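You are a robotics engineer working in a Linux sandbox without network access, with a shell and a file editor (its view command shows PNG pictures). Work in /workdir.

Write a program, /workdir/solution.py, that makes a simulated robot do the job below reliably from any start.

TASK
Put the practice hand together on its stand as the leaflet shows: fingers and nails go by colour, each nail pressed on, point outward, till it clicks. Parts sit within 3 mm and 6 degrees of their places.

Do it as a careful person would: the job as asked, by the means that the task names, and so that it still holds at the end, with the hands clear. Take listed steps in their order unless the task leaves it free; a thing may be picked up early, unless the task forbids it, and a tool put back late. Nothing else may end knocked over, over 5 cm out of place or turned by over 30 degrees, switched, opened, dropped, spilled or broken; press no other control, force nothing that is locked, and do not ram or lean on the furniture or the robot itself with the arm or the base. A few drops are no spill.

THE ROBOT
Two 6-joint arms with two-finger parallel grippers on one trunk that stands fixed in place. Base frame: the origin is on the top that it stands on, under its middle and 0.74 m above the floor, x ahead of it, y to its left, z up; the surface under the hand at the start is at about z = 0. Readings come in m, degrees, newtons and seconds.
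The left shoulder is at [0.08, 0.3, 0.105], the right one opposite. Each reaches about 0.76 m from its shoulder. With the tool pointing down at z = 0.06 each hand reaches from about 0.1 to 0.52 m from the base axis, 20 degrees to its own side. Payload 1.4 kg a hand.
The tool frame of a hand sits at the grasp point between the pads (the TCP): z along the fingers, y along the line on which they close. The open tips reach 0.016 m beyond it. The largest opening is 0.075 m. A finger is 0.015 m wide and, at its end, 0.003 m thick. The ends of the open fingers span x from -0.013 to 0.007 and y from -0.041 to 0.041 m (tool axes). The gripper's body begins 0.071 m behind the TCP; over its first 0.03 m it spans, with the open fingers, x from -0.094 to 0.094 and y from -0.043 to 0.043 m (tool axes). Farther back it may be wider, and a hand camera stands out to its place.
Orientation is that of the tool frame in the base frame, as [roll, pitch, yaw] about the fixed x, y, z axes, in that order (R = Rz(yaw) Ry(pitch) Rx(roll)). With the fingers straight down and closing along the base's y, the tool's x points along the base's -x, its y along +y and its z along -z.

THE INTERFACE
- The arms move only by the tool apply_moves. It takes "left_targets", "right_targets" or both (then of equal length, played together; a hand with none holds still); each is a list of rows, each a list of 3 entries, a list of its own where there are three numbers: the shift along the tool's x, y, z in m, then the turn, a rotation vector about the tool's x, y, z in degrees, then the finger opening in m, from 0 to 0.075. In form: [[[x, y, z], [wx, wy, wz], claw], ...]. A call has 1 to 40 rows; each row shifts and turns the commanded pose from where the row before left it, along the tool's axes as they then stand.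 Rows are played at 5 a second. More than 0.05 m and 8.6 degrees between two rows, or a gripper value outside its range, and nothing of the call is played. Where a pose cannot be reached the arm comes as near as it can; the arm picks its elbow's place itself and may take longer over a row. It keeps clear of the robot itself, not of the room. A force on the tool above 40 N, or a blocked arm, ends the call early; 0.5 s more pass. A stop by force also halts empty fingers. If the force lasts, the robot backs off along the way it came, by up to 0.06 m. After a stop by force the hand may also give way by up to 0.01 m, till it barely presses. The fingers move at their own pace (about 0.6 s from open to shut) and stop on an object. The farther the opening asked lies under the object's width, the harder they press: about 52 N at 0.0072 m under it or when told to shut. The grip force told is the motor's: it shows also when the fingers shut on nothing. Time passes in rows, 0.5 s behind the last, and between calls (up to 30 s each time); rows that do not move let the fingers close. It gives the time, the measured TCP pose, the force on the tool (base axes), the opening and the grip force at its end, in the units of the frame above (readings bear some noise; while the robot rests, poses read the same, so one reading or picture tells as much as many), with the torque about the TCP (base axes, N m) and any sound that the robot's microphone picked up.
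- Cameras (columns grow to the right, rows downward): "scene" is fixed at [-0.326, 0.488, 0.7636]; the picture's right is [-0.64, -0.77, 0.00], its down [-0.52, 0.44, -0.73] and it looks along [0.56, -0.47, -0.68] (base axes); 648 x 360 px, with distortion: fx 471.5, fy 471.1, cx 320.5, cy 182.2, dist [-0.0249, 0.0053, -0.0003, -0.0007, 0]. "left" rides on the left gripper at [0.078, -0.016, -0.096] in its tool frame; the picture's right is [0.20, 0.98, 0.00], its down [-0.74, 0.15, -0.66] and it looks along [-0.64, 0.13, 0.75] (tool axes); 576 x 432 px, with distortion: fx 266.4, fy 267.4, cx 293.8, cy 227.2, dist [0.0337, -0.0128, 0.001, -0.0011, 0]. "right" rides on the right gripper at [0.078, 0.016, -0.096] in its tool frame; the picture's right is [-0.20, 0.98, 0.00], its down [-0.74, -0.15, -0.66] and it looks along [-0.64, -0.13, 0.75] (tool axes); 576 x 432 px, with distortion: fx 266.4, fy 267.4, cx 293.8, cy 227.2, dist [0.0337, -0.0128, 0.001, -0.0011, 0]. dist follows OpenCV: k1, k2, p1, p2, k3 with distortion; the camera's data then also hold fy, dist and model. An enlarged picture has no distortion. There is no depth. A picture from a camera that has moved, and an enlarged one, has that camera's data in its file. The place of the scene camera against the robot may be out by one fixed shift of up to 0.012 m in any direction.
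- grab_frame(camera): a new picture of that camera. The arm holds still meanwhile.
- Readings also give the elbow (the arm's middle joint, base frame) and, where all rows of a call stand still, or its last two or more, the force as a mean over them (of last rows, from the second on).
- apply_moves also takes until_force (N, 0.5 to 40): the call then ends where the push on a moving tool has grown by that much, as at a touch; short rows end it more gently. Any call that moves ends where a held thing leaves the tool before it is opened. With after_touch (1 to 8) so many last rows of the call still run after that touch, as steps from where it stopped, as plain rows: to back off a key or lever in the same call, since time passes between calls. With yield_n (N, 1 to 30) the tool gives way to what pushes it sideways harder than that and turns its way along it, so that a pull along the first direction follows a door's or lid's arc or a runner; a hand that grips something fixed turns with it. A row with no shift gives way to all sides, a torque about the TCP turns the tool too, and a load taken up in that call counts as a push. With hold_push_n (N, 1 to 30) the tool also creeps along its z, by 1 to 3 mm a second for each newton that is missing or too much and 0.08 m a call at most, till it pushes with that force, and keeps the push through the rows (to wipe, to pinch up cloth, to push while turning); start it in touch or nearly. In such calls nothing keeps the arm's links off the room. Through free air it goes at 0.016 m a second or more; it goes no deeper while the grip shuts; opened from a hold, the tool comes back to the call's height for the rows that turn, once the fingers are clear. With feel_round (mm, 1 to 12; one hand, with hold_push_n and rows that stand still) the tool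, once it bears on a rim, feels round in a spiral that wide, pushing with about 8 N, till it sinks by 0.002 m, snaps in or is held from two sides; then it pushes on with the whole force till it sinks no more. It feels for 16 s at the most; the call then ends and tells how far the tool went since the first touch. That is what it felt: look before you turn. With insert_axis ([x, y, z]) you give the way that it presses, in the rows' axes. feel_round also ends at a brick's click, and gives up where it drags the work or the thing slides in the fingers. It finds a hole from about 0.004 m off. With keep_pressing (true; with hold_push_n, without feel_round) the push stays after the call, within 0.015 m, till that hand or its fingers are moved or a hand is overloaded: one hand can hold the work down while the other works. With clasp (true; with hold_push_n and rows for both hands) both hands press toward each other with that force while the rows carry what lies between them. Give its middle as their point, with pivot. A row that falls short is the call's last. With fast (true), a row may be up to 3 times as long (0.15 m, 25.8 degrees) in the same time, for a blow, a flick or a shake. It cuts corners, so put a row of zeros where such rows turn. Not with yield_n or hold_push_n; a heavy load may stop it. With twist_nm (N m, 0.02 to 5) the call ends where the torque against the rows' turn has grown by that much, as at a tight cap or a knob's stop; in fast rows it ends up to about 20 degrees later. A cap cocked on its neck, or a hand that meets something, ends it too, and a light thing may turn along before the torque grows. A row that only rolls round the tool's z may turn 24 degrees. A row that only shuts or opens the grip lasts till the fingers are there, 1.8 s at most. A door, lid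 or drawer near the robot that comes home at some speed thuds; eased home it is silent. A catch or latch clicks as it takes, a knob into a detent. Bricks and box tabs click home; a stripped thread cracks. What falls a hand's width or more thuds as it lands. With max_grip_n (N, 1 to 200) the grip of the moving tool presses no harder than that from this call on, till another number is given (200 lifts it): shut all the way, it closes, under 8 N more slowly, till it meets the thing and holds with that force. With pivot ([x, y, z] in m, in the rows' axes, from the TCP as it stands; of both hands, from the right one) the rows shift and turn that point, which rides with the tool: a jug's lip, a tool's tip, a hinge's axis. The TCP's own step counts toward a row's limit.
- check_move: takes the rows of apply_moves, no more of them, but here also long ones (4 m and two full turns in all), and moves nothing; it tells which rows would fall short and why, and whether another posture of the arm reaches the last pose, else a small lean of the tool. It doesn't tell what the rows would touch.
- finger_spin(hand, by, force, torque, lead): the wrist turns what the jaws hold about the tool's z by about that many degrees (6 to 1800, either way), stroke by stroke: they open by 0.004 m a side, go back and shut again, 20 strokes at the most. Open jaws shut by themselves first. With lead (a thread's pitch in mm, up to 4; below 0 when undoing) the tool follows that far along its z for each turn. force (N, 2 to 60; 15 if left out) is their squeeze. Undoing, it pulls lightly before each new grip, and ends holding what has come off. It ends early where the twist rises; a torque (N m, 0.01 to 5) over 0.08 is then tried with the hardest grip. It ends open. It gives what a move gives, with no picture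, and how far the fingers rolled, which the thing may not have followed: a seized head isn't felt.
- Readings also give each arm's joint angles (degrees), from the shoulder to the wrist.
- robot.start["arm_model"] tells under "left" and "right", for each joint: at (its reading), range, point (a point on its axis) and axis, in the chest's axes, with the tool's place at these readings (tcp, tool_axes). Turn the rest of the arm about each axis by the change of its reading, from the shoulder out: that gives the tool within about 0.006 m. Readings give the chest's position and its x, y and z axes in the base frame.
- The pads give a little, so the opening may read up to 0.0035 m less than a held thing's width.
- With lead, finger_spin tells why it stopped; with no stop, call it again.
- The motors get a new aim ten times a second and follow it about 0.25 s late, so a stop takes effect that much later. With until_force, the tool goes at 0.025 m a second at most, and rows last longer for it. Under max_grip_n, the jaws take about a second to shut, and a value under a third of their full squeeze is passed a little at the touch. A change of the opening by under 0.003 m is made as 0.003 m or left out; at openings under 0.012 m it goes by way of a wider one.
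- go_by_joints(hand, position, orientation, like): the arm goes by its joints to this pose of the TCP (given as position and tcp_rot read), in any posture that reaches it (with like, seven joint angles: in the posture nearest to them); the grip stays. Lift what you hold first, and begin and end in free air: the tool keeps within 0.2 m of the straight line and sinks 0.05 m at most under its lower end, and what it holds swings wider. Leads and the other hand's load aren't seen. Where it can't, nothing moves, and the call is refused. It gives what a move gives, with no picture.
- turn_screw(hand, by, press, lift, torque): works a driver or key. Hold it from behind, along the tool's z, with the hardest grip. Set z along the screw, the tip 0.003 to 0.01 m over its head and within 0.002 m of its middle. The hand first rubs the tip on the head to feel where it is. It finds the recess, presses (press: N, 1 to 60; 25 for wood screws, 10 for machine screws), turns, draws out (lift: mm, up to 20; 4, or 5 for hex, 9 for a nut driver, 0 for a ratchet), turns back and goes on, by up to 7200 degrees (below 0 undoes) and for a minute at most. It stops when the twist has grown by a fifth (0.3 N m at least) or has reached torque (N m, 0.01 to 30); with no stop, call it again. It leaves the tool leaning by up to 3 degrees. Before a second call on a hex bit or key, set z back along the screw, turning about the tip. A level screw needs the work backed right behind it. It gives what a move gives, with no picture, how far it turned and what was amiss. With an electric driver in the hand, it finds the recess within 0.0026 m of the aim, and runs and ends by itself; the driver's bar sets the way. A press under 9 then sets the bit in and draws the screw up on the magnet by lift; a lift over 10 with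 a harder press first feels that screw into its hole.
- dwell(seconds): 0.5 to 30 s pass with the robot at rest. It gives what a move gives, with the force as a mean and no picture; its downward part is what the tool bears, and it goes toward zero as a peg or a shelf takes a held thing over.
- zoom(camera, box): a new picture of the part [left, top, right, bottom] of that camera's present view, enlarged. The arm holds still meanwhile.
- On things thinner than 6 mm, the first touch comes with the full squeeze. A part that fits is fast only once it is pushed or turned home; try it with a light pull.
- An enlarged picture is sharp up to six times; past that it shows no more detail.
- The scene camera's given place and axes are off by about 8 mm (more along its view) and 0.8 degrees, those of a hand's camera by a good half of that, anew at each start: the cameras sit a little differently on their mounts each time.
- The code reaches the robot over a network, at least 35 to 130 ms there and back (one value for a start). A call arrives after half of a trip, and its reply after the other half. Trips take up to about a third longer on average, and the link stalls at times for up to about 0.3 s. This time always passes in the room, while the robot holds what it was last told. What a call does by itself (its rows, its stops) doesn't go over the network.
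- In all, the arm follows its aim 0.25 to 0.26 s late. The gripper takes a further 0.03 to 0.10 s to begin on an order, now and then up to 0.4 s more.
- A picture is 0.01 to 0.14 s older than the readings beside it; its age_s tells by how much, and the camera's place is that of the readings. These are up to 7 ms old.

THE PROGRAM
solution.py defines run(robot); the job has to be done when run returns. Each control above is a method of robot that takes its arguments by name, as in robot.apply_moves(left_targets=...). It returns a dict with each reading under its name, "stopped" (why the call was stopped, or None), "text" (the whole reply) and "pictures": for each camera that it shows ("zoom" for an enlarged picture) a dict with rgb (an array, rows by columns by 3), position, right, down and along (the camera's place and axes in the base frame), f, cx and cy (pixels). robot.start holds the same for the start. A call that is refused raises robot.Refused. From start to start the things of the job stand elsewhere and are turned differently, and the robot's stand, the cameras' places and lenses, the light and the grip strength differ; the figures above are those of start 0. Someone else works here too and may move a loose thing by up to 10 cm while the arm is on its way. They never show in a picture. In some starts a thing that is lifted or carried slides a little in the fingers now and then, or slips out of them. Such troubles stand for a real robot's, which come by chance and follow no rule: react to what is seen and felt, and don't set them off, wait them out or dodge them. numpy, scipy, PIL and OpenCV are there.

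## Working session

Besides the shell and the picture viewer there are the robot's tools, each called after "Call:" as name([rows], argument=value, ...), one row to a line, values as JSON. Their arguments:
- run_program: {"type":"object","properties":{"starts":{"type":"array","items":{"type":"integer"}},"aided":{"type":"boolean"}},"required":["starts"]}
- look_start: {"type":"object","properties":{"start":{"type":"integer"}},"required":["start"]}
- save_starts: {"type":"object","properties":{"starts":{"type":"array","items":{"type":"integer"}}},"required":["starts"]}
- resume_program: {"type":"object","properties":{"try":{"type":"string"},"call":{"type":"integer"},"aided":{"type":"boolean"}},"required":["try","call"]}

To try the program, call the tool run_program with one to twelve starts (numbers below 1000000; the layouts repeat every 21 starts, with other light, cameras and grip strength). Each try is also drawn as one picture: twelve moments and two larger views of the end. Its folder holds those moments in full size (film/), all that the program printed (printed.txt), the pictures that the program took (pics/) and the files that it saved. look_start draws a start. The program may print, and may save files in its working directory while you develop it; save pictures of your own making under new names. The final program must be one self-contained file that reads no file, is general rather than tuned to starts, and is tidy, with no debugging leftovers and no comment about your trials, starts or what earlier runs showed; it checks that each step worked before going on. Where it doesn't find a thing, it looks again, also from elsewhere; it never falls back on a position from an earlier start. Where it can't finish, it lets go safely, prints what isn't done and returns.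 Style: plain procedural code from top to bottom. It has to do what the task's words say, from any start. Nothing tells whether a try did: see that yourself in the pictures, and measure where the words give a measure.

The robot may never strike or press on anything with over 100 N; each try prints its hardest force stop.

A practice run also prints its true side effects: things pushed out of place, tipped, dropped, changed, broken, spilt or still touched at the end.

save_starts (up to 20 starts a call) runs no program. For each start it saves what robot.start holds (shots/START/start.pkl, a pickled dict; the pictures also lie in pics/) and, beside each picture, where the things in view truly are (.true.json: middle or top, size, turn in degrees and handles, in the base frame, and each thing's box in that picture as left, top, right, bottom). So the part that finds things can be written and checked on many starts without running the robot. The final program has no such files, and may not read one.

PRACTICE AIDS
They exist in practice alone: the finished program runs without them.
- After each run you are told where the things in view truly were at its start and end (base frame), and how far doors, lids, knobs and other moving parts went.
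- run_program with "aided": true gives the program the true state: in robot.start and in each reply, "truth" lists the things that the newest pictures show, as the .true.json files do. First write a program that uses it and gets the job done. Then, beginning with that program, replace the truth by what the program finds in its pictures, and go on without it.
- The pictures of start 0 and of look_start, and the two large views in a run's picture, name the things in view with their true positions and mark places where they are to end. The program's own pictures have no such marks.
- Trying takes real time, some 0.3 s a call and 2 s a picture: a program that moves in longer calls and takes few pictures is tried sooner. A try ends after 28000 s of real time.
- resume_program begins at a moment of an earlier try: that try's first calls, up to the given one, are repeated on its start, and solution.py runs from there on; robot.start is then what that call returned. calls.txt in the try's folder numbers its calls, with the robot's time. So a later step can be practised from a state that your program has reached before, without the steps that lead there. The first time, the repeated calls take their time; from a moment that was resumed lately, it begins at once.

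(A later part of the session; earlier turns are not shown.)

View /workdir/v/a.png

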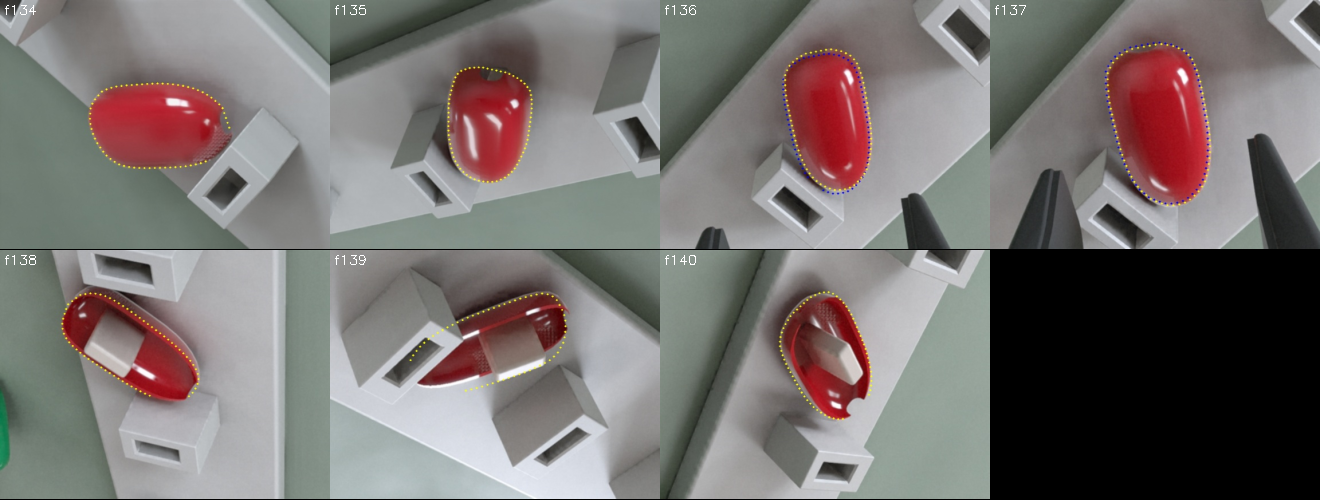

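```bash
cd /workdir && wc -l src/*.py && cat src/10_geometry.py src/20_shapes.py
```

```text
   137 src/10_geometry.py
   215 src/20_shapes.py
   100 src/30_arm.py
   125 src/40_filter.py
   279 src/50_seeing.py
   199 src/60_moving.py
   187 src/70_room.py
   124 src/74_spotting.py
   200 src/75_finding.py
   135 src/80_planning.py
   267 src/85_handling.py
   132 src/86_helping.py
    55 src/90_job.py
   150 src/95_run.py
  2305 total
"""Put the practice hand together on its stand: palm, then fingers, then nails.

Poses are 4x4 matrices in metres. One Kalman filter holds the arms' joint errors, the
cameras' mounts and the poses of all things; every picture of a known shape refines it.
"""
from types import SimpleNamespace as Record

import cv2
import numpy as np
from scipy.interpolate import PchipInterpolator
from scipy.linalg import block_diag
from scipy.ndimage import grey_dilation
from scipy.spatial import ConvexHull
from scipy.spatial.transform import Rotation

MM = 0.001
DEG = np.pi / 180
X, Y, Z = 0, 1, 2
UP = np.array([0.0, 0.0, 1.0])


class Setback(Exception):
    """A step did not go as planned. The job looks again and goes on from what it finds."""


# ---------------------------------------------------------------- geometry

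def shift(x=0.0, y=0.0, z=0.0):
    x, y, z = np.broadcast_arrays(x, y, z)
    pose = np.tile(np.eye(4), x.shape + (1, 1))
    pose[..., :3, 3] = np.stack([x, y, z], -1)
    return pose


def spin(axis, angle):
    angle = np.asarray(angle, float)
    pose = np.tile(np.eye(4), angle.shape + (1, 1))
    a, b = (axis + 1) % 3, (axis + 2) % 3
    pose[..., a, a] = pose[..., b, b] = np.cos(angle)
    pose[..., b, a] = np.sin(angle)
    pose[..., a, b] = -pose[..., b, a]
    return pose


def frame(axes, origin):
    pose = np.eye(4)
    pose[:3, :3], pose[:3, 3] = axes, origin
    return pose


def inverse(pose):
    return np.linalg.inv(pose)


def carry(pose, points):
    """Points (n x 3) seen from the frame that the pose, or each of many poses, is given in."""
    return np.asarray(points, float) @ np.swapaxes(pose[..., :3, :3], -1, -2) + pose[..., None, :3, 3]


def nudged(pose, step):
    """The pose shifted and turned about its own origin by a six-vector in the outer axes."""
    step = np.asarray(step, float)
    turn = Rotation.from_rotvec(step[..., 3:].reshape(-1, 3)).as_matrix().reshape(step.shape[:-1] + (3, 3))
    result = pose + np.zeros(step.shape[:-1] + (4, 4))
    result[..., :3, :3] = turn @ pose[..., :3, :3]
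    result[..., :3, 3] += step[..., :3]
    return result


def step_between(start, end):
    """The six-vector that nudges start into end."""
    turn = end[..., :3, :3] @ np.swapaxes(start[..., :3, :3], -1, -2)
    turn = Rotation.from_matrix(turn.reshape(-1, 3, 3)).as_rotvec().reshape(turn.shape[:-2] + (3,))
    return np.concatenate([end[..., :3, 3] - start[..., :3, 3], turn], -1)


def raised(pose, height):
    return shift(z=height) @ pose


def heading(pose):
    """How far the pose's y axis is turned from the base's y axis, seen from above."""
    return np.arctan2(-pose[..., 0, 1], pose[..., 1, 1])


def length(vectors):
    return np.linalg.norm(vectors, axis=-1)


def dot(first, second):
    return (first * second).sum(-1, keepdims=True)


def unit(vectors):
    return vectors / np.maximum(length(vectors), 1e-12)[..., None]


def combinations(*ranges):
    return [values.ravel() for values in np.meshgrid(*ranges, indexing="ij")]


def ring(x, y, z, radius, count=20):
    angles = np.arange(count) * 2 * np.pi / count
    return np.c_[x + radius * np.cos(angles), y + radius * np.sin(angles), np.full(count, z)]


def box(xs, ys, zs):
    return np.stack(combinations(xs, ys, zs), -1).astype(float)


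def prism(corners, bottom, top):
    return np.array([(x, y, z) for x, y in np.asarray(corners)[:, :2] for z in (bottom, top)], float)


def solid(corners):
    """The faces of the convex hull of corners in mm, as rows of outward normal and offset in m."""
    return np.unique(ConvexHull(np.asarray(corners) * MM).equations.round(6), axis=0)


def gap_to(faces, points):
    """About how far points lie outside a solid; below zero inside it."""
    return (points @ faces[:, :3].T + faces[:, 3]).max(-1)


def gap_to_solids(solids, points):
    return np.min([gap_to(faces, points) for faces in solids], 0)


def hides(faces, eye, points, margin):
    """Whether a solid, grown by margin, lies between the eye and each point."""
    start = faces[:, :3] @ eye + faces[:, 3] - margin
    slope = (points - eye) @ faces[:, :3].T
    reach = -start / np.where(np.abs(slope) < 1e-12, 1e-12, slope)
    enters = np.where(slope < 0, reach, 0).max(-1)
    leaves = np.where(slope >= 0, reach, np.inf).min(-1)
    return (enters < leaves) & (enters < 1)


# ---------------------------------------------------------------- shapes
# Sizes in this section are in mm. A shape has solids, for sight lines and clearance; marks, which
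# are convex outlines that show in a picture as a step of a known tone; and probes, which are groups
# of points at which a sort of surface has to show (1) or must not show (-1).

COLOURS = ("red", "yellow", "green", "blue", "purple")
TONES = {"red": (2, -1, -1), "yellow": (1, 1, -2), "green": (-3, 2, 1), "blue": (-1, 0, 1),
         "purple": (1, -2, 1), "skin": (3, -1, -2), "dark": (-1, -1, -1), "bright": (1, 1, 1)}

PLATE_TOP = 12
PIN_TOP = 29
HOLDER_TOP = 5
POST_TOP = 20
PIN_MIDDLE = (8.5, -40.0)
HOLES = (-19.1, 19.1)
PALM_TOP = 21.1
WRIST_WIDTH = 47.9
DOTS = {"red": (-33.14, -1.46, 20.35), "yellow": (-26.42, 42.51, 20.1), "green": (-8.06, 47.89, 21.9),
        "blue": (10.03, 45.22, 21.9), "purple": (26.14, 35.76, 20.65)}
SOCKETS = {"red": (-45.2, 4.97, 62.2), "yellow": (-31.77, 55.55, 22.2), "green": (-9.13, 61.6, 4.5),
           "blue": (13.03, 58.64, -12.8), "purple": (33.43, 47.48, -32.0)}
PALM_PINCHES = ((0, -62, 0, 45), (-21.4, 62.5, 13, 14), (2.3, 64, -4, 14), (24.7, 56.5, -22, 14),
                (-40.5, 53, 12, 5), (40.3, 45, -18, 4), (-50, -0.5, 52, 5), (-43.5, 14.5, 62, 6))
SOCKET_RADIUS = 6.9
SOCKET_MOUTH = 9.6
SLOT_PLACES = {"red": 46.0, "yellow": 66.1, "green": 75.3, "blue": 68.25, "purple": 52.0}
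FINGER_WIDTHS = {"red": 17.8, "yellow": 17.3, "green": 17.3, "blue": 17.15, "purple": 16.4}
BED_TOP = 9.15
TAB_MIDDLE = -3.5
TAB_DEPTH = 5.8
TAB_WIDTH = 3
# The leaflet's panels: the middle of each, and its half sides.
PANELS = np.array([[(-134.3, 191.3), (41.6, -8.4), (13.1, 38.8)], [(-0.4, 188.1), (39, -7.7), (12.4, 36.4)],
                   [(133.7, 191), (42.3, -8.3), (12.8, 39.1)], [(-134.4, 58.8), (41.9, -8.3), (12.9, 38.9)],
                   [(-0.3, 71.1), (47.8, -9.2), (15.2, 45.3)], [(134, 64.5), (44.4, 0), (0, 52.3)]])


def mark(corners, sort, count, noise=0.1, keep=None):
    return Record(corners=np.asarray(corners, float) * MM, sort=sort, tone=unit(np.array(TONES[sort], float)),
                  count=count, noise=noise * MM, keep=keep)


def border(half_x, half_y, z, shares=(-0.85, -0.3, 0.3, 0.85)):
    """Points along the sides of a level rectangle."""
    shares = np.array(shares)
    return np.vstack([box(half_x * shares, (-half_y, half_y), (z,)), box((-half_x, half_x), half_y * shares, (z,))])


def shape(solids, marks, probes=()):
    parts = [np.asarray(part, float) * MM for part in solids]
    corners = np.vstack(parts)
    size = length(np.ptp(corners, axis=0))
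    filled = np.vstack([start + share * (part - start) for part in parts for start in part[::max(len(part) // 6, 1)]
                        for share in (0.25, 0.5, 0.75, 1)])
    filled = filled[np.argsort(filled[:, Z], kind="stable")]
    spaced = np.unique(np.round(filled / (size / 9)), axis=0, return_index=True)[1]
    probes = [Record(sort=sort, sign=sign, points=np.asarray(points, float) * MM) for sort, sign, points in probes]
    return Record(solids=[solid(part) for part in solids], parts=parts, marks=marks, probes=probes,
                  corners=corners[ConvexHull(corners).vertices], points=filled[spaced])


def middle_of(body):
    return (body.shape.corners.min(0) + body.shape.corners.max(0)) / 2


def radius_of(body):
    return length(body.shape.corners - middle_of(body)).max()


def stand_shape():
    rim = np.vstack([ring(x, y, 0, 20) for x in (-87.5, 87.5) for y in (-106.5, 106.5)])
    plate = prism(rim, 0, PLATE_TOP - 0.5)
    x, y = PIN_MIDDLE
    pins = [box((x - 3.5, x + 3.5), (y + at - 3.5, y + at + 3.5), (PLATE_TOP, PIN_TOP - 2)) for at in HOLES]
    heads = [np.vstack([ring(x, y + at, PIN_TOP, 2.6), ring(x, y + at, PIN_TOP - 1.5, 4)]) for at in HOLES]
    return shape([plate] + pins, [mark(plate, "dark", 200, 0.6)] + [mark(head, "bright", 16, 0.3) for head in heads],
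                 [("dark", 1, np.vstack([border(99, 118, PLATE_TOP), border(80, 100, PLATE_TOP)])),
                  ("dark", -1, np.vstack([border(118, 137, 6), border(135, 155, 6)]))])


def holder_shape():
    plate = box((-110, 110), (-22, 22), (0, HOLDER_TOP))
    places = [(x, TAB_MIDDLE, 0) for x in range(-88, 89, 44)]
    posts = [box((-4.5, 4.5), (-7.5, 7.5), (HOLDER_TOP, POST_TOP)) + place for place in places]
    slots = [mark(box((-1.95, 1.95), (-4.75, 4.75), (POST_TOP,)) + place, "dark", 10, 0.5) for place in places]
    return shape([plate] + posts, [mark(plate, "bright", 80, 0.6)] + slots,
                 [("bright", 1, border(104, 16, HOLDER_TOP)), ("table", 1, np.vstack([border(117, 29, 2), border(126, 38, 2)]))])


def leaflet_shape():
    """A card that leans back on a foot, with its print toward -y."""
    card = [(x, y, z) for x in (-210, 210) for y, z in ((-96.5, 0), (96.5, 0), (54.5, 261.5), (58, 265))]

    def printed(panels, points):
        flat = (np.c_[np.ones(len(points)), points[:, :2]] @ PANELS[list(panels)]).reshape(-1, 2)
        return carry(shift(0, -96.5) @ spin(X, 60 * DEG), np.pad(flat, ((0, 0), (0, 1))))

    return shape([card], [mark(printed([k], border(1, 1, 0)), "dark", 24, 1.5) for k in range(6)],
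                 [("dark", 1, printed((0, 4, 5), border(0.85, 0.85, 0, (-0.9, 0.9)))),
                  ("bright", 1, printed(range(6), border(1.2, 1.15, 0, (-0.6, 0.6))))])


def trunk_shape():
    """The robot's post, and the foot and plate of each arm."""
    post = [prism(ring(0, 0, 0, 24), 0, 900), prism(ring(0, 0, 0, 46), 0, 60)]
    feet = [prism(ring(60, y, 0, 45), 0, 110) for y in (-300, 300)]
    plates = [box((20, 100), (y - 102, y + 102), (0, 20)) for y in (-300, 300)]
    return shape(post + feet + plates, [])


def palm_shape(width=WRIST_WIDTH):
    """The palm is soft: it is as much narrower as its wrist is squeezed."""
    wrist = box((-22.3, 22.3), (-74.5, -30), (0, 18))
    back = prism([(23, -33), (34, -21), (42, 50), (32, 57), (18, 65), (9, 68), (-5, 69), (-15, 68), (-30, 64), (-41, 59),
                  (-44, 46), (-42, 22), (-23, -33)], 0, 18)
    heel = prism([(-23, -33), (-56, 0), (-56, 5), (-51, 15), (-42, 20), (0, 0)], 0, 18)
    squeeze = (min(width / WRIST_WIDTH, 1), 1, 1)
    dots = [mark(ring(*DOTS[colour], 4.06) * squeeze, colour, 16) for colour in COLOURS]
    holes = [mark(ring(0, y, PALM_TOP, 4.5) * squeeze, "dark", 16, 0.2) for y in HOLES]
    inside = np.vstack([box((-14, 14), (-66, -45, -20), (18,)), box((-22, -8, 10, 24), (2, 28), (20,))])
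    outside = prism([(0, -88), (-36, -68), (36, -68), (-38, -45), (38, -45), (-58, -18), (50, -15), (54, 15), (56, 45),
                     (-58, 38), (-45, 74), (0, 83), (38, 72)], 9, 9)
    return shape([part * squeeze for part in (wrist, back, heel)], dots + holes,
                 [("skin", 1, inside), ("skin", -1, outside), ("skin", -1, list(DOTS.values()))])


def finger_section(y, width, top, insets):
    levels = (0, 0.08, 0.25, 0.5, 0.7, 0.85, 0.95, 1)
    return [(side * (width / 2 - inset), y, level * top) for level, inset in zip(levels, insets) for side in (-1, 1)]


def finger_shape(colour):
    """The origin lies under the ball's middle, with y toward the tip."""
    slot = SLOT_PLACES[colour]
    levels = ((0, 5.2), (2, 5.75), (5, 6.1), (8, 6.25), (10, 6.35), (12, 6.2), (14, 5.4), (15.3, 3.6), (16, 0.5))
    ball = np.vstack([ring(0, 0, z, radius, 24) for z, radius in levels])
    neck = box((-4.1, 4.1), (4, 16), (0, 12))
    rounded, flat = (2.2, 1, 0.2, 0, 0.33, 1.3, 2.95, 4.85), (1.8, 1.15, 0.4, 0, 0, 0, 0.13, 2.05)
    body = finger_section(16, FINGER_WIDTHS[colour], 15.35, rounded) + finger_section(slot - 10.5, 16.9, 15.35, rounded)
    nose = ((-10.5, 16.05), (3, 16.1), (7, 15.05), (9.5, 12.5), (11.1, 5.65))
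    tip = [corner for y, width in nose for corner in finger_section(slot + y, width, BED_TOP, flat)]
    return shape([ball, neck, body, tip], [
        mark(ball, colour, 32, 0.15, lambda at: at[:, Y] < 3.5 * MM),
        mark(box((-1.95, 1.95), (slot - 4.75, slot + 4.75), (BED_TOP - 0.3,)), "dark", 28),
        mark(body, "skin", 40, 0.25, lambda at: np.abs(at[:, Y] / MM - (slot + 5.5) / 2) < (slot - 30) / 2),
        mark(tip, "skin", 40, 0.15, lambda at: at[:, Y] > (slot - 9) * MM)], [
        (colour, 1, np.vstack([ring(0, 0, 8, 3, 5), (0, 9, 6)])),
        ("skin", 1, np.vstack([box((-4, 4), np.linspace(22, slot - 12, 3), (8,)), box((-5, 5), (slot + 5,), (6,))])),
        ("skin", -1, np.vstack([box((-17, 17), np.linspace(18, slot + 5, 4), (7,)), box((-4, 4), (-12, slot + 21), (6,))]))])


def nail_shell(steps, arcs):
    """Points on a nail's shell. The origin is the middle of its rim, with y toward the point."""
    stations = (0, 0.04, 0.12, 0.3, 0.55, 0.75, 0.9, 1)
    half_widths = (2.32, 5.04, 6.94, 7.65, 7.67, 7.01, 5.47, 2.65)
    heights = (2.7, 4.91, 5.96, 6.37, 6.06, 5.73, 4.97, 2.97)
    along = (1 - np.cos(np.linspace(0, np.pi, steps)))[:, None] / 2
    around = np.linspace(-np.pi / 2, np.pi / 2, arcs)
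    x = PchipInterpolator(stations, half_widths)(along) * np.sin(around)
    z = PchipInterpolator(stations, heights)(along) * np.abs(np.cos(around)) ** 0.65
    return np.stack(np.broadcast_arrays(x, 27.7 * (along - 0.5), z), -1).reshape(-1, 3)


def nail_shape(colour):
    tab = box((-TAB_WIDTH / 2, TAB_WIDTH / 2), (TAB_MIDDLE - 4.2, TAB_MIDDLE + 4.2), (-TAB_DEPTH, 0))
    return shape([nail_shell(7, 5), tab], [mark(nail_shell(19, 13), colour, 72, 0.12)],
                 [(colour, 1, np.vstack([ring(0, 0, 3, 1, 10) * (size, 2.1 * size, 1) for size in (2.5, 5)])),
                  (colour, -1, np.vstack([ring(0, 0, 3, 1, 12) * (size, size + 6.5, 1) for size in (11, 16)]))])


def seat_on_stand():
    return shift(PIN_MIDDLE[X] * MM, PIN_MIDDLE[Y] * MM, PLATE_TOP * MM)


def seat_on_palm(colour):
    x, y, angle = SOCKETS[colour]
    return shift(x * MM, y * MM) @ spin(Z, angle * DEG)


def seat_on_finger(colour):
    return shift(0, (SLOT_PLACES[colour] - TAB_MIDDLE) * MM, BED_TOP * MM)


# A jaw's outline in the tool frame, as x, distance from its inner face, and z: down the outer
# edge on the camera's side, round the tip, and back up the slanted edge.
JAW_OUTLINE = np.array([(7.77, 15.38, -34), (7.48, 10.52, -22), (7.24, 7.13, -13.25), (6.93, 5.52, -3),
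                        (7.07, 2.33, 13.96), (6, 0, 14.47), (-5.2, -0.19, 13.74), (-26.9, 0.54, -11),
                        (-48.35, 2.11, -35)])
JAW_SLICES = ((14.3, -5, 2.3), (-3, -20, 5.5), (-13, -29, 7.2), (-34, -48, 15.4), (-71, -80, 24))
JAW_FRONT = 7.2
TIP = np.array([0, 0, 15.5]) * MM
WIDE_OPEN = 0.075
HOUSING = box((-94, 6), (-43, 43), (-130, -71))
GRIPPER_POINTS = np.vstack([box(np.linspace(-94, 6, 7), np.linspace(-45, 45, 7), (-71,)),
                            box((-94, -69, -44, -19, 6), (-45, -22, 0, 22, 45), (-105,)),
                            box((30, 55), (-20, 0, 20), (-110,)), box((68, 91), (-34, -17, 0, 17, 34), (-82,)),
                            box((108,), (-34, -17, 0, 17, 34), (-101, -115))]) * MM


def jaw_solids(opening):
    """The gripper's housing, and each jaw as a stack of wedges."""
    return [solid(HOUSING)] + [solid([(x, side * (opening / 2 / MM + y), z) for z, back, thick in pair
                                      for x in (back, JAW_FRONT) for y in (0, thick)])
                               for side in (-1, 1) for pair in zip(JAW_SLICES, JAW_SLICES[1:])]


def jaw_points(opening):
    """Points round both jaws, closest together at their ends."""
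    depths, backs, thicknesses = np.array(JAW_SLICES[::-1], float).T
    levels = ((TIP[Z] / MM, 4), (11.5, 2), (7, 3), (2, 2), (-4, 3), (-12, 2), (-22, 3), (-34, 2), (-52, 3))
    jaw = np.array([(x, y, z) for z, count in levels for x in np.linspace(np.interp(z, depths, backs), JAW_FRONT, count)
                    for y in (0, np.interp(z, depths, thicknesses))]) * MM + np.multiply.outer(opening, [(0, 0.5, 0)])
    return np.concatenate([jaw, jaw * (1, -1, 1)], -2)
```

```bash
cd /workdir && cat src/30_arm.py src/40_filter.py
```

```text
# ---------------------------------------------------------------- arm model

UPPER_ARM = 0.264
FOREARM = (0.245, 0.06)
WRIST = 0.074
SHOULDER_OUT = 0.02
SHOULDER_HEIGHT = 0.105
FLANGE = spin(Y, np.pi / 2) @ shift(0.044, 0, 0.1663)
JOINT_LOW = np.array([-140, -22, 29, -84, -82, -114]) * DEG
JOINT_HIGH = np.array([140, 105, 142, 84, 82, 114]) * DEG
JOINT_RESERVE = 3 * DEG
LOOKOUT = np.array([0, -10, 70, 80, 0, 0]) * DEG
PERCH = np.array([0, -10, 48, 80, 0, 0]) * DEG
DOWN = spin(Y, np.pi)
LINK_RADIUS = 0.05
STIFFNESS = np.array([80, 80, 80, 10, 10, 10])
MASSES = (1.47, 0.98, 0.47, 0.40, 0.5)
# By joint: its give per N m of load, the play that the load takes up, the play that it trails by,
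# how far its aim usually leads it, the band round that in which friction holds it, and the spread
# of its fixed and of its passing error.
GIVE = np.array([0, 0.05, 0, 0.37, 0.38, 0]) * DEG
LOADED_PLAY = np.array([0, 0, 0, 0.1, 0.12, 0]) * DEG
TRAILING_PLAY = np.array([0.17, 0.03, 0.02, 0.02, 0.05, 0.03]) * DEG
USUAL_LEAD = np.array([0, -0.1, -0.3, 0.2, 0, 0]) * DEG
FRICTION_BAND = np.array([0.2, 0.55, 0.35, 0.3, 0.37, 0.29]) * DEG
BIAS_SPREAD = np.array([0.7, 0.8, 0.9, 2.5, 1.8, 2.5]) * DEG
SLACK_SPREAD = np.array([0.06, 0.04, 0.05, 0.1, 0.1, 0.2]) * DEG
USUAL_FOOTING = np.array([0, 0, -1.2 * MM, 0, -0.74 * DEG, 0])
FOOTING_SPREAD = np.array([15 * MM, 2.5 * MM, 3 * MM, 0.4 * DEG, 0.4 * DEG, 0])


def links(base, q):
    """The frames of shoulder, elbow, wrist, neck and tool at joint angles q (... x 6)."""
    q = np.moveaxis(np.asarray(q), -1, 0)
    shoulder = base @ spin(Z, q[0]) @ shift(SHOULDER_OUT) @ spin(Y, q[1])
    elbow = shoulder @ shift(z=UPPER_ARM) @ spin(Y, q[2] - np.pi / 2)
    wrist = elbow @ shift(FOREARM[0], 0, FOREARM[1]) @ spin(Y, q[3])
    neck = wrist @ shift(WRIST) @ spin(Z, -q[4])
    return shoulder, elbow, wrist, neck, neck @ spin(X, q[5]) @ FLANGE


def joints_for(base, tool):
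    """Joint angles that put the tool at a pose, or at each of many; NaN where it is too far."""
    neck = inverse(base) @ tool @ inverse(FLANGE)
    out = neck[..., :3, 3]
    swing = np.arctan2(out[..., Y], out[..., X])
    axes = spin(Z, -swing) @ neck
    pitch = np.arctan2(-axes[..., 2, 0], axes[..., 0, 0])
    pitch = np.where(pitch < -np.pi / 2, pitch + 2 * np.pi, pitch)
    radius = length(out[..., :2]) - SHOULDER_OUT - WRIST * np.cos(pitch)
    height = out[..., Z] + WRIST * np.sin(pitch)
    forearm = np.hypot(*FOREARM)
    cosine = (radius ** 2 + height ** 2 - UPPER_ARM ** 2 - forearm ** 2) / (2 * UPPER_ARM * forearm)
    bend = np.where(np.abs(cosine) < 1, np.arccos(np.clip(cosine, -1, 1)), np.nan)
    lean = np.arctan2(radius, height) - np.arctan2(forearm * np.sin(bend), UPPER_ARM + forearm * np.cos(bend))
    elbow = bend + np.arctan2(FOREARM[1], FOREARM[0])
    return np.stack([swing, lean, elbow, pitch + np.pi / 2 - lean - elbow,
                     np.arcsin(np.clip(-axes[..., 1, 0], -1, 1)),
                     np.arctan2(-axes[..., 1, 2], axes[..., 1, 1])], -1)


def joint_room(q):
    """How far the tightest joint is from its limit; below zero beyond it."""
    return np.nan_to_num(np.minimum(q - JOINT_LOW, JOINT_HIGH - q).min(-1), nan=-1.0)


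def droop(base, q):
    """How far each joint gives under the arm's own weight."""
    shoulder, elbow, wrist, neck, tool = links(base, q)
    places = [pose[..., :3, 3] for pose in (shoulder, elbow, wrist, neck)]
    middles = [(places[0] + places[1]) / 2, (places[1] + places[2]) / 2, 0.2 * places[2] + 0.8 * places[3],
               places[3] + 0.01 * tool[..., :3, Z], places[3] + 0.08 * tool[..., :3, Z]]
    axes = [shoulder[..., :3, Y]] * 3 + [-neck[..., :3, Z]]
    torques = np.zeros(np.shape(q))
    for joint, (place, axis) in enumerate(zip(places, axes)):
        lever = sum(mass * (middle - place) for mass, middle in zip(MASSES[joint:], middles[joint:]))
        torques[..., joint + 1] = (np.cross(lever, (0, 0, -9.81)) * axis).sum(-1)
    return GIVE * torques + LOADED_PLAY * np.tanh(torques / 0.05)


def joint_errors(arm, q, errors):
    """True minus read joint angles. An arm's errors are six biases, six slacks and a nudge of its base."""
    return errors[..., :6] + errors[..., 6:12] + droop(arm.base, q) + TRAILING_PLAY * arm.play


def true_links(arm, q, errors=None):
    """Where an arm's links truly are when its joints read q."""
    errors = arm.errors if errors is None else errors
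    return links(nudged(arm.base, errors[..., 12:]), q + joint_errors(arm, q, errors))


def tool_pose(arm, errors=None):
    return true_links(arm, arm.q, errors)[-1]


def readings_for(arm, tool):
    """What the joints have to read for the tool truly to be at a pose."""
    q = joints_for(nudged(arm.base, arm.errors[12:]), tool)
    return q - joint_errors(arm, q, arm.errors)

# ---------------------------------------------------------------- what is known, and how well

def claim_slots(job, spreads):
    """Make room in the filter for more unknowns."""
    first = len(job.covariance)
    job.covariance = np.pad(job.covariance, (0, len(spreads)))
    slots = np.arange(first, first + len(spreads))
    job.covariance[slots, slots] = np.square(spreads)
    return slots


def new_body(job, name, kind, form=None, colour=None):
    """Something with a pose: in the base frame, or in the tool frame while a hand has it."""
    body = Record(name=name, kind=kind, shape=form, colour=colour, pose=None, hand=None, seen=False, likeness=0.0,
                  seated=False, clicked=False, parent=None, seat=None, slots=claim_slots(job, np.zeros(6)))
    job.bodies.append(body)
    return body


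def spread(x, y, z, about_x, about_y, about_z):
    """Standard deviations of a pose, given in mm and degrees."""
    return np.array([x * MM, y * MM, z * MM, about_x * DEG, about_y * DEG, about_z * DEG])


def certainty(*deviations):
    """The information matrix for standard deviations of a pose in mm and degrees."""
    return np.diag(spread(*deviations) ** -2)


def assume(job, body, pose, spreads, hand=None):
    """Forget what was known of a body's pose and begin anew from a guess."""
    body.pose, body.hand = pose, hand
    job.covariance[body.slots, :] = job.covariance[:, body.slots] = 0
    job.covariance[body.slots, body.slots] = np.square(spreads)


def loosen(job, body, spreads, about=None):
    """Allow that a body has shifted, and turned about its origin or about a point in its outer frame."""
    changes = np.diag(spreads)
    if about is not None:
        changes[:, :3] += np.cross(changes[:, 3:], body.pose[:3, 3] - about)
    job.covariance[np.ix_(body.slots, body.slots)] += changes.T @ changes


def place_of(body, changes=None):
    """A body's pose in the base frame, if need be for each row of changes to the unknowns."""
    pose = body.pose if changes is None else nudged(body.pose, changes[..., body.slots])
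    if body.hand is None:
        return pose
    errors = None if changes is None else body.hand.errors + changes[..., body.hand.slots]
    return tool_pose(body.hand, errors) @ pose


def slopes_of(job, pose_for):
    """A pose that depends on the unknowns, and its slopes by them (6 x unknowns)."""
    poses = pose_for(np.vstack([np.zeros(len(job.covariance)), 1e-6 * np.eye(len(job.covariance))]))
    return poses[0], step_between(poses[0], poses[1:]).T / 1e-6


def rebase(job, body, pose_for, spreads, hand=None):
    """Give a body a pose that follows from other unknowns, keeping the ties between them."""
    pose, slopes = slopes_of(job, pose_for)
    ties = slopes @ job.covariance
    job.covariance[body.slots, :] = ties
    job.covariance[:, body.slots] = ties.T
    job.covariance[np.ix_(body.slots, body.slots)] = ties @ slopes.T + np.diag(np.square(spreads))
    body.pose, body.hand = pose, hand


def attach(job, body, arm, spreads):
    rebase(job, body, lambda changes: inverse(place_of(arm.jaws, changes)) @ place_of(body, changes), spreads, arm)
    arm.load = body


def detach(job, arm, spreads):
    body, arm.load = arm.load, None
    body.seen = False
    if body.kind == "palm":
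        body.shape = palm_shape()
    rebase(job, body, lambda changes: place_of(body, changes), spreads)


def sighting(job, camera, body):
    """A body's expected pose before a camera, with its slopes and covariance."""
    pose, slopes = slopes_of(job, lambda changes: inverse(place_of(camera, changes)) @ place_of(body, changes))
    return pose, slopes, slopes @ job.covariance @ slopes.T + 1e-12 * np.eye(6)


def apply_changes(job, changes):
    for arm in job.arms:
        arm.errors = arm.errors + changes[arm.slots]
    for body in job.bodies:
        if body.pose is not None:
            body.pose = nudged(body.pose, changes[body.slots])


def learn(job, camera, body, seen, information):
    """Take in a body's pose before a camera, known with this information matrix."""
    total = np.zeros(len(job.covariance))
    for _ in range(3):
        expected, slopes, prior = sighting(job, camera, body)
        gain = job.covariance @ slopes.T @ np.linalg.solve(np.eye(6) + information @ prior, information)
        changes = gain @ (step_between(expected, seen) + slopes @ total) - total
        apply_changes(job, changes)
        total += changes
    job.covariance -= gain @ slopes @ job.covariance
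    job.covariance = (job.covariance + job.covariance.T) / 2


def note_joints(job, arm, path):
    """Follow an arm along read joint angles; what was learnt of its slack fades as it moves."""
    path = np.vstack([arm.q, path])
    for turns in np.diff(path, axis=0):
        arm.play = np.clip(arm.play - turns / (0.15 * DEG), -1, 1)
    moved = np.maximum(np.abs(path - arm.q).max(0) - 0.06 * DEG, 0)
    kept = np.exp(-moved / (4 * DEG) - moved.sum() / (60 * DEG))
    slots = arm.slots[6:12]
    arm.errors[6:12] *= kept
    job.covariance[slots, :] *= kept[:, None]
    job.covariance[:, slots] *= kept
    job.covariance[slots, slots] += (1 - kept ** 2) * SLACK_SPREAD ** 2
    job.covariance[arm.slots[:6], arm.slots[:6]] += (0.015 * DEG) ** 2 * moved.sum()
    arm.q = path[-1]
```

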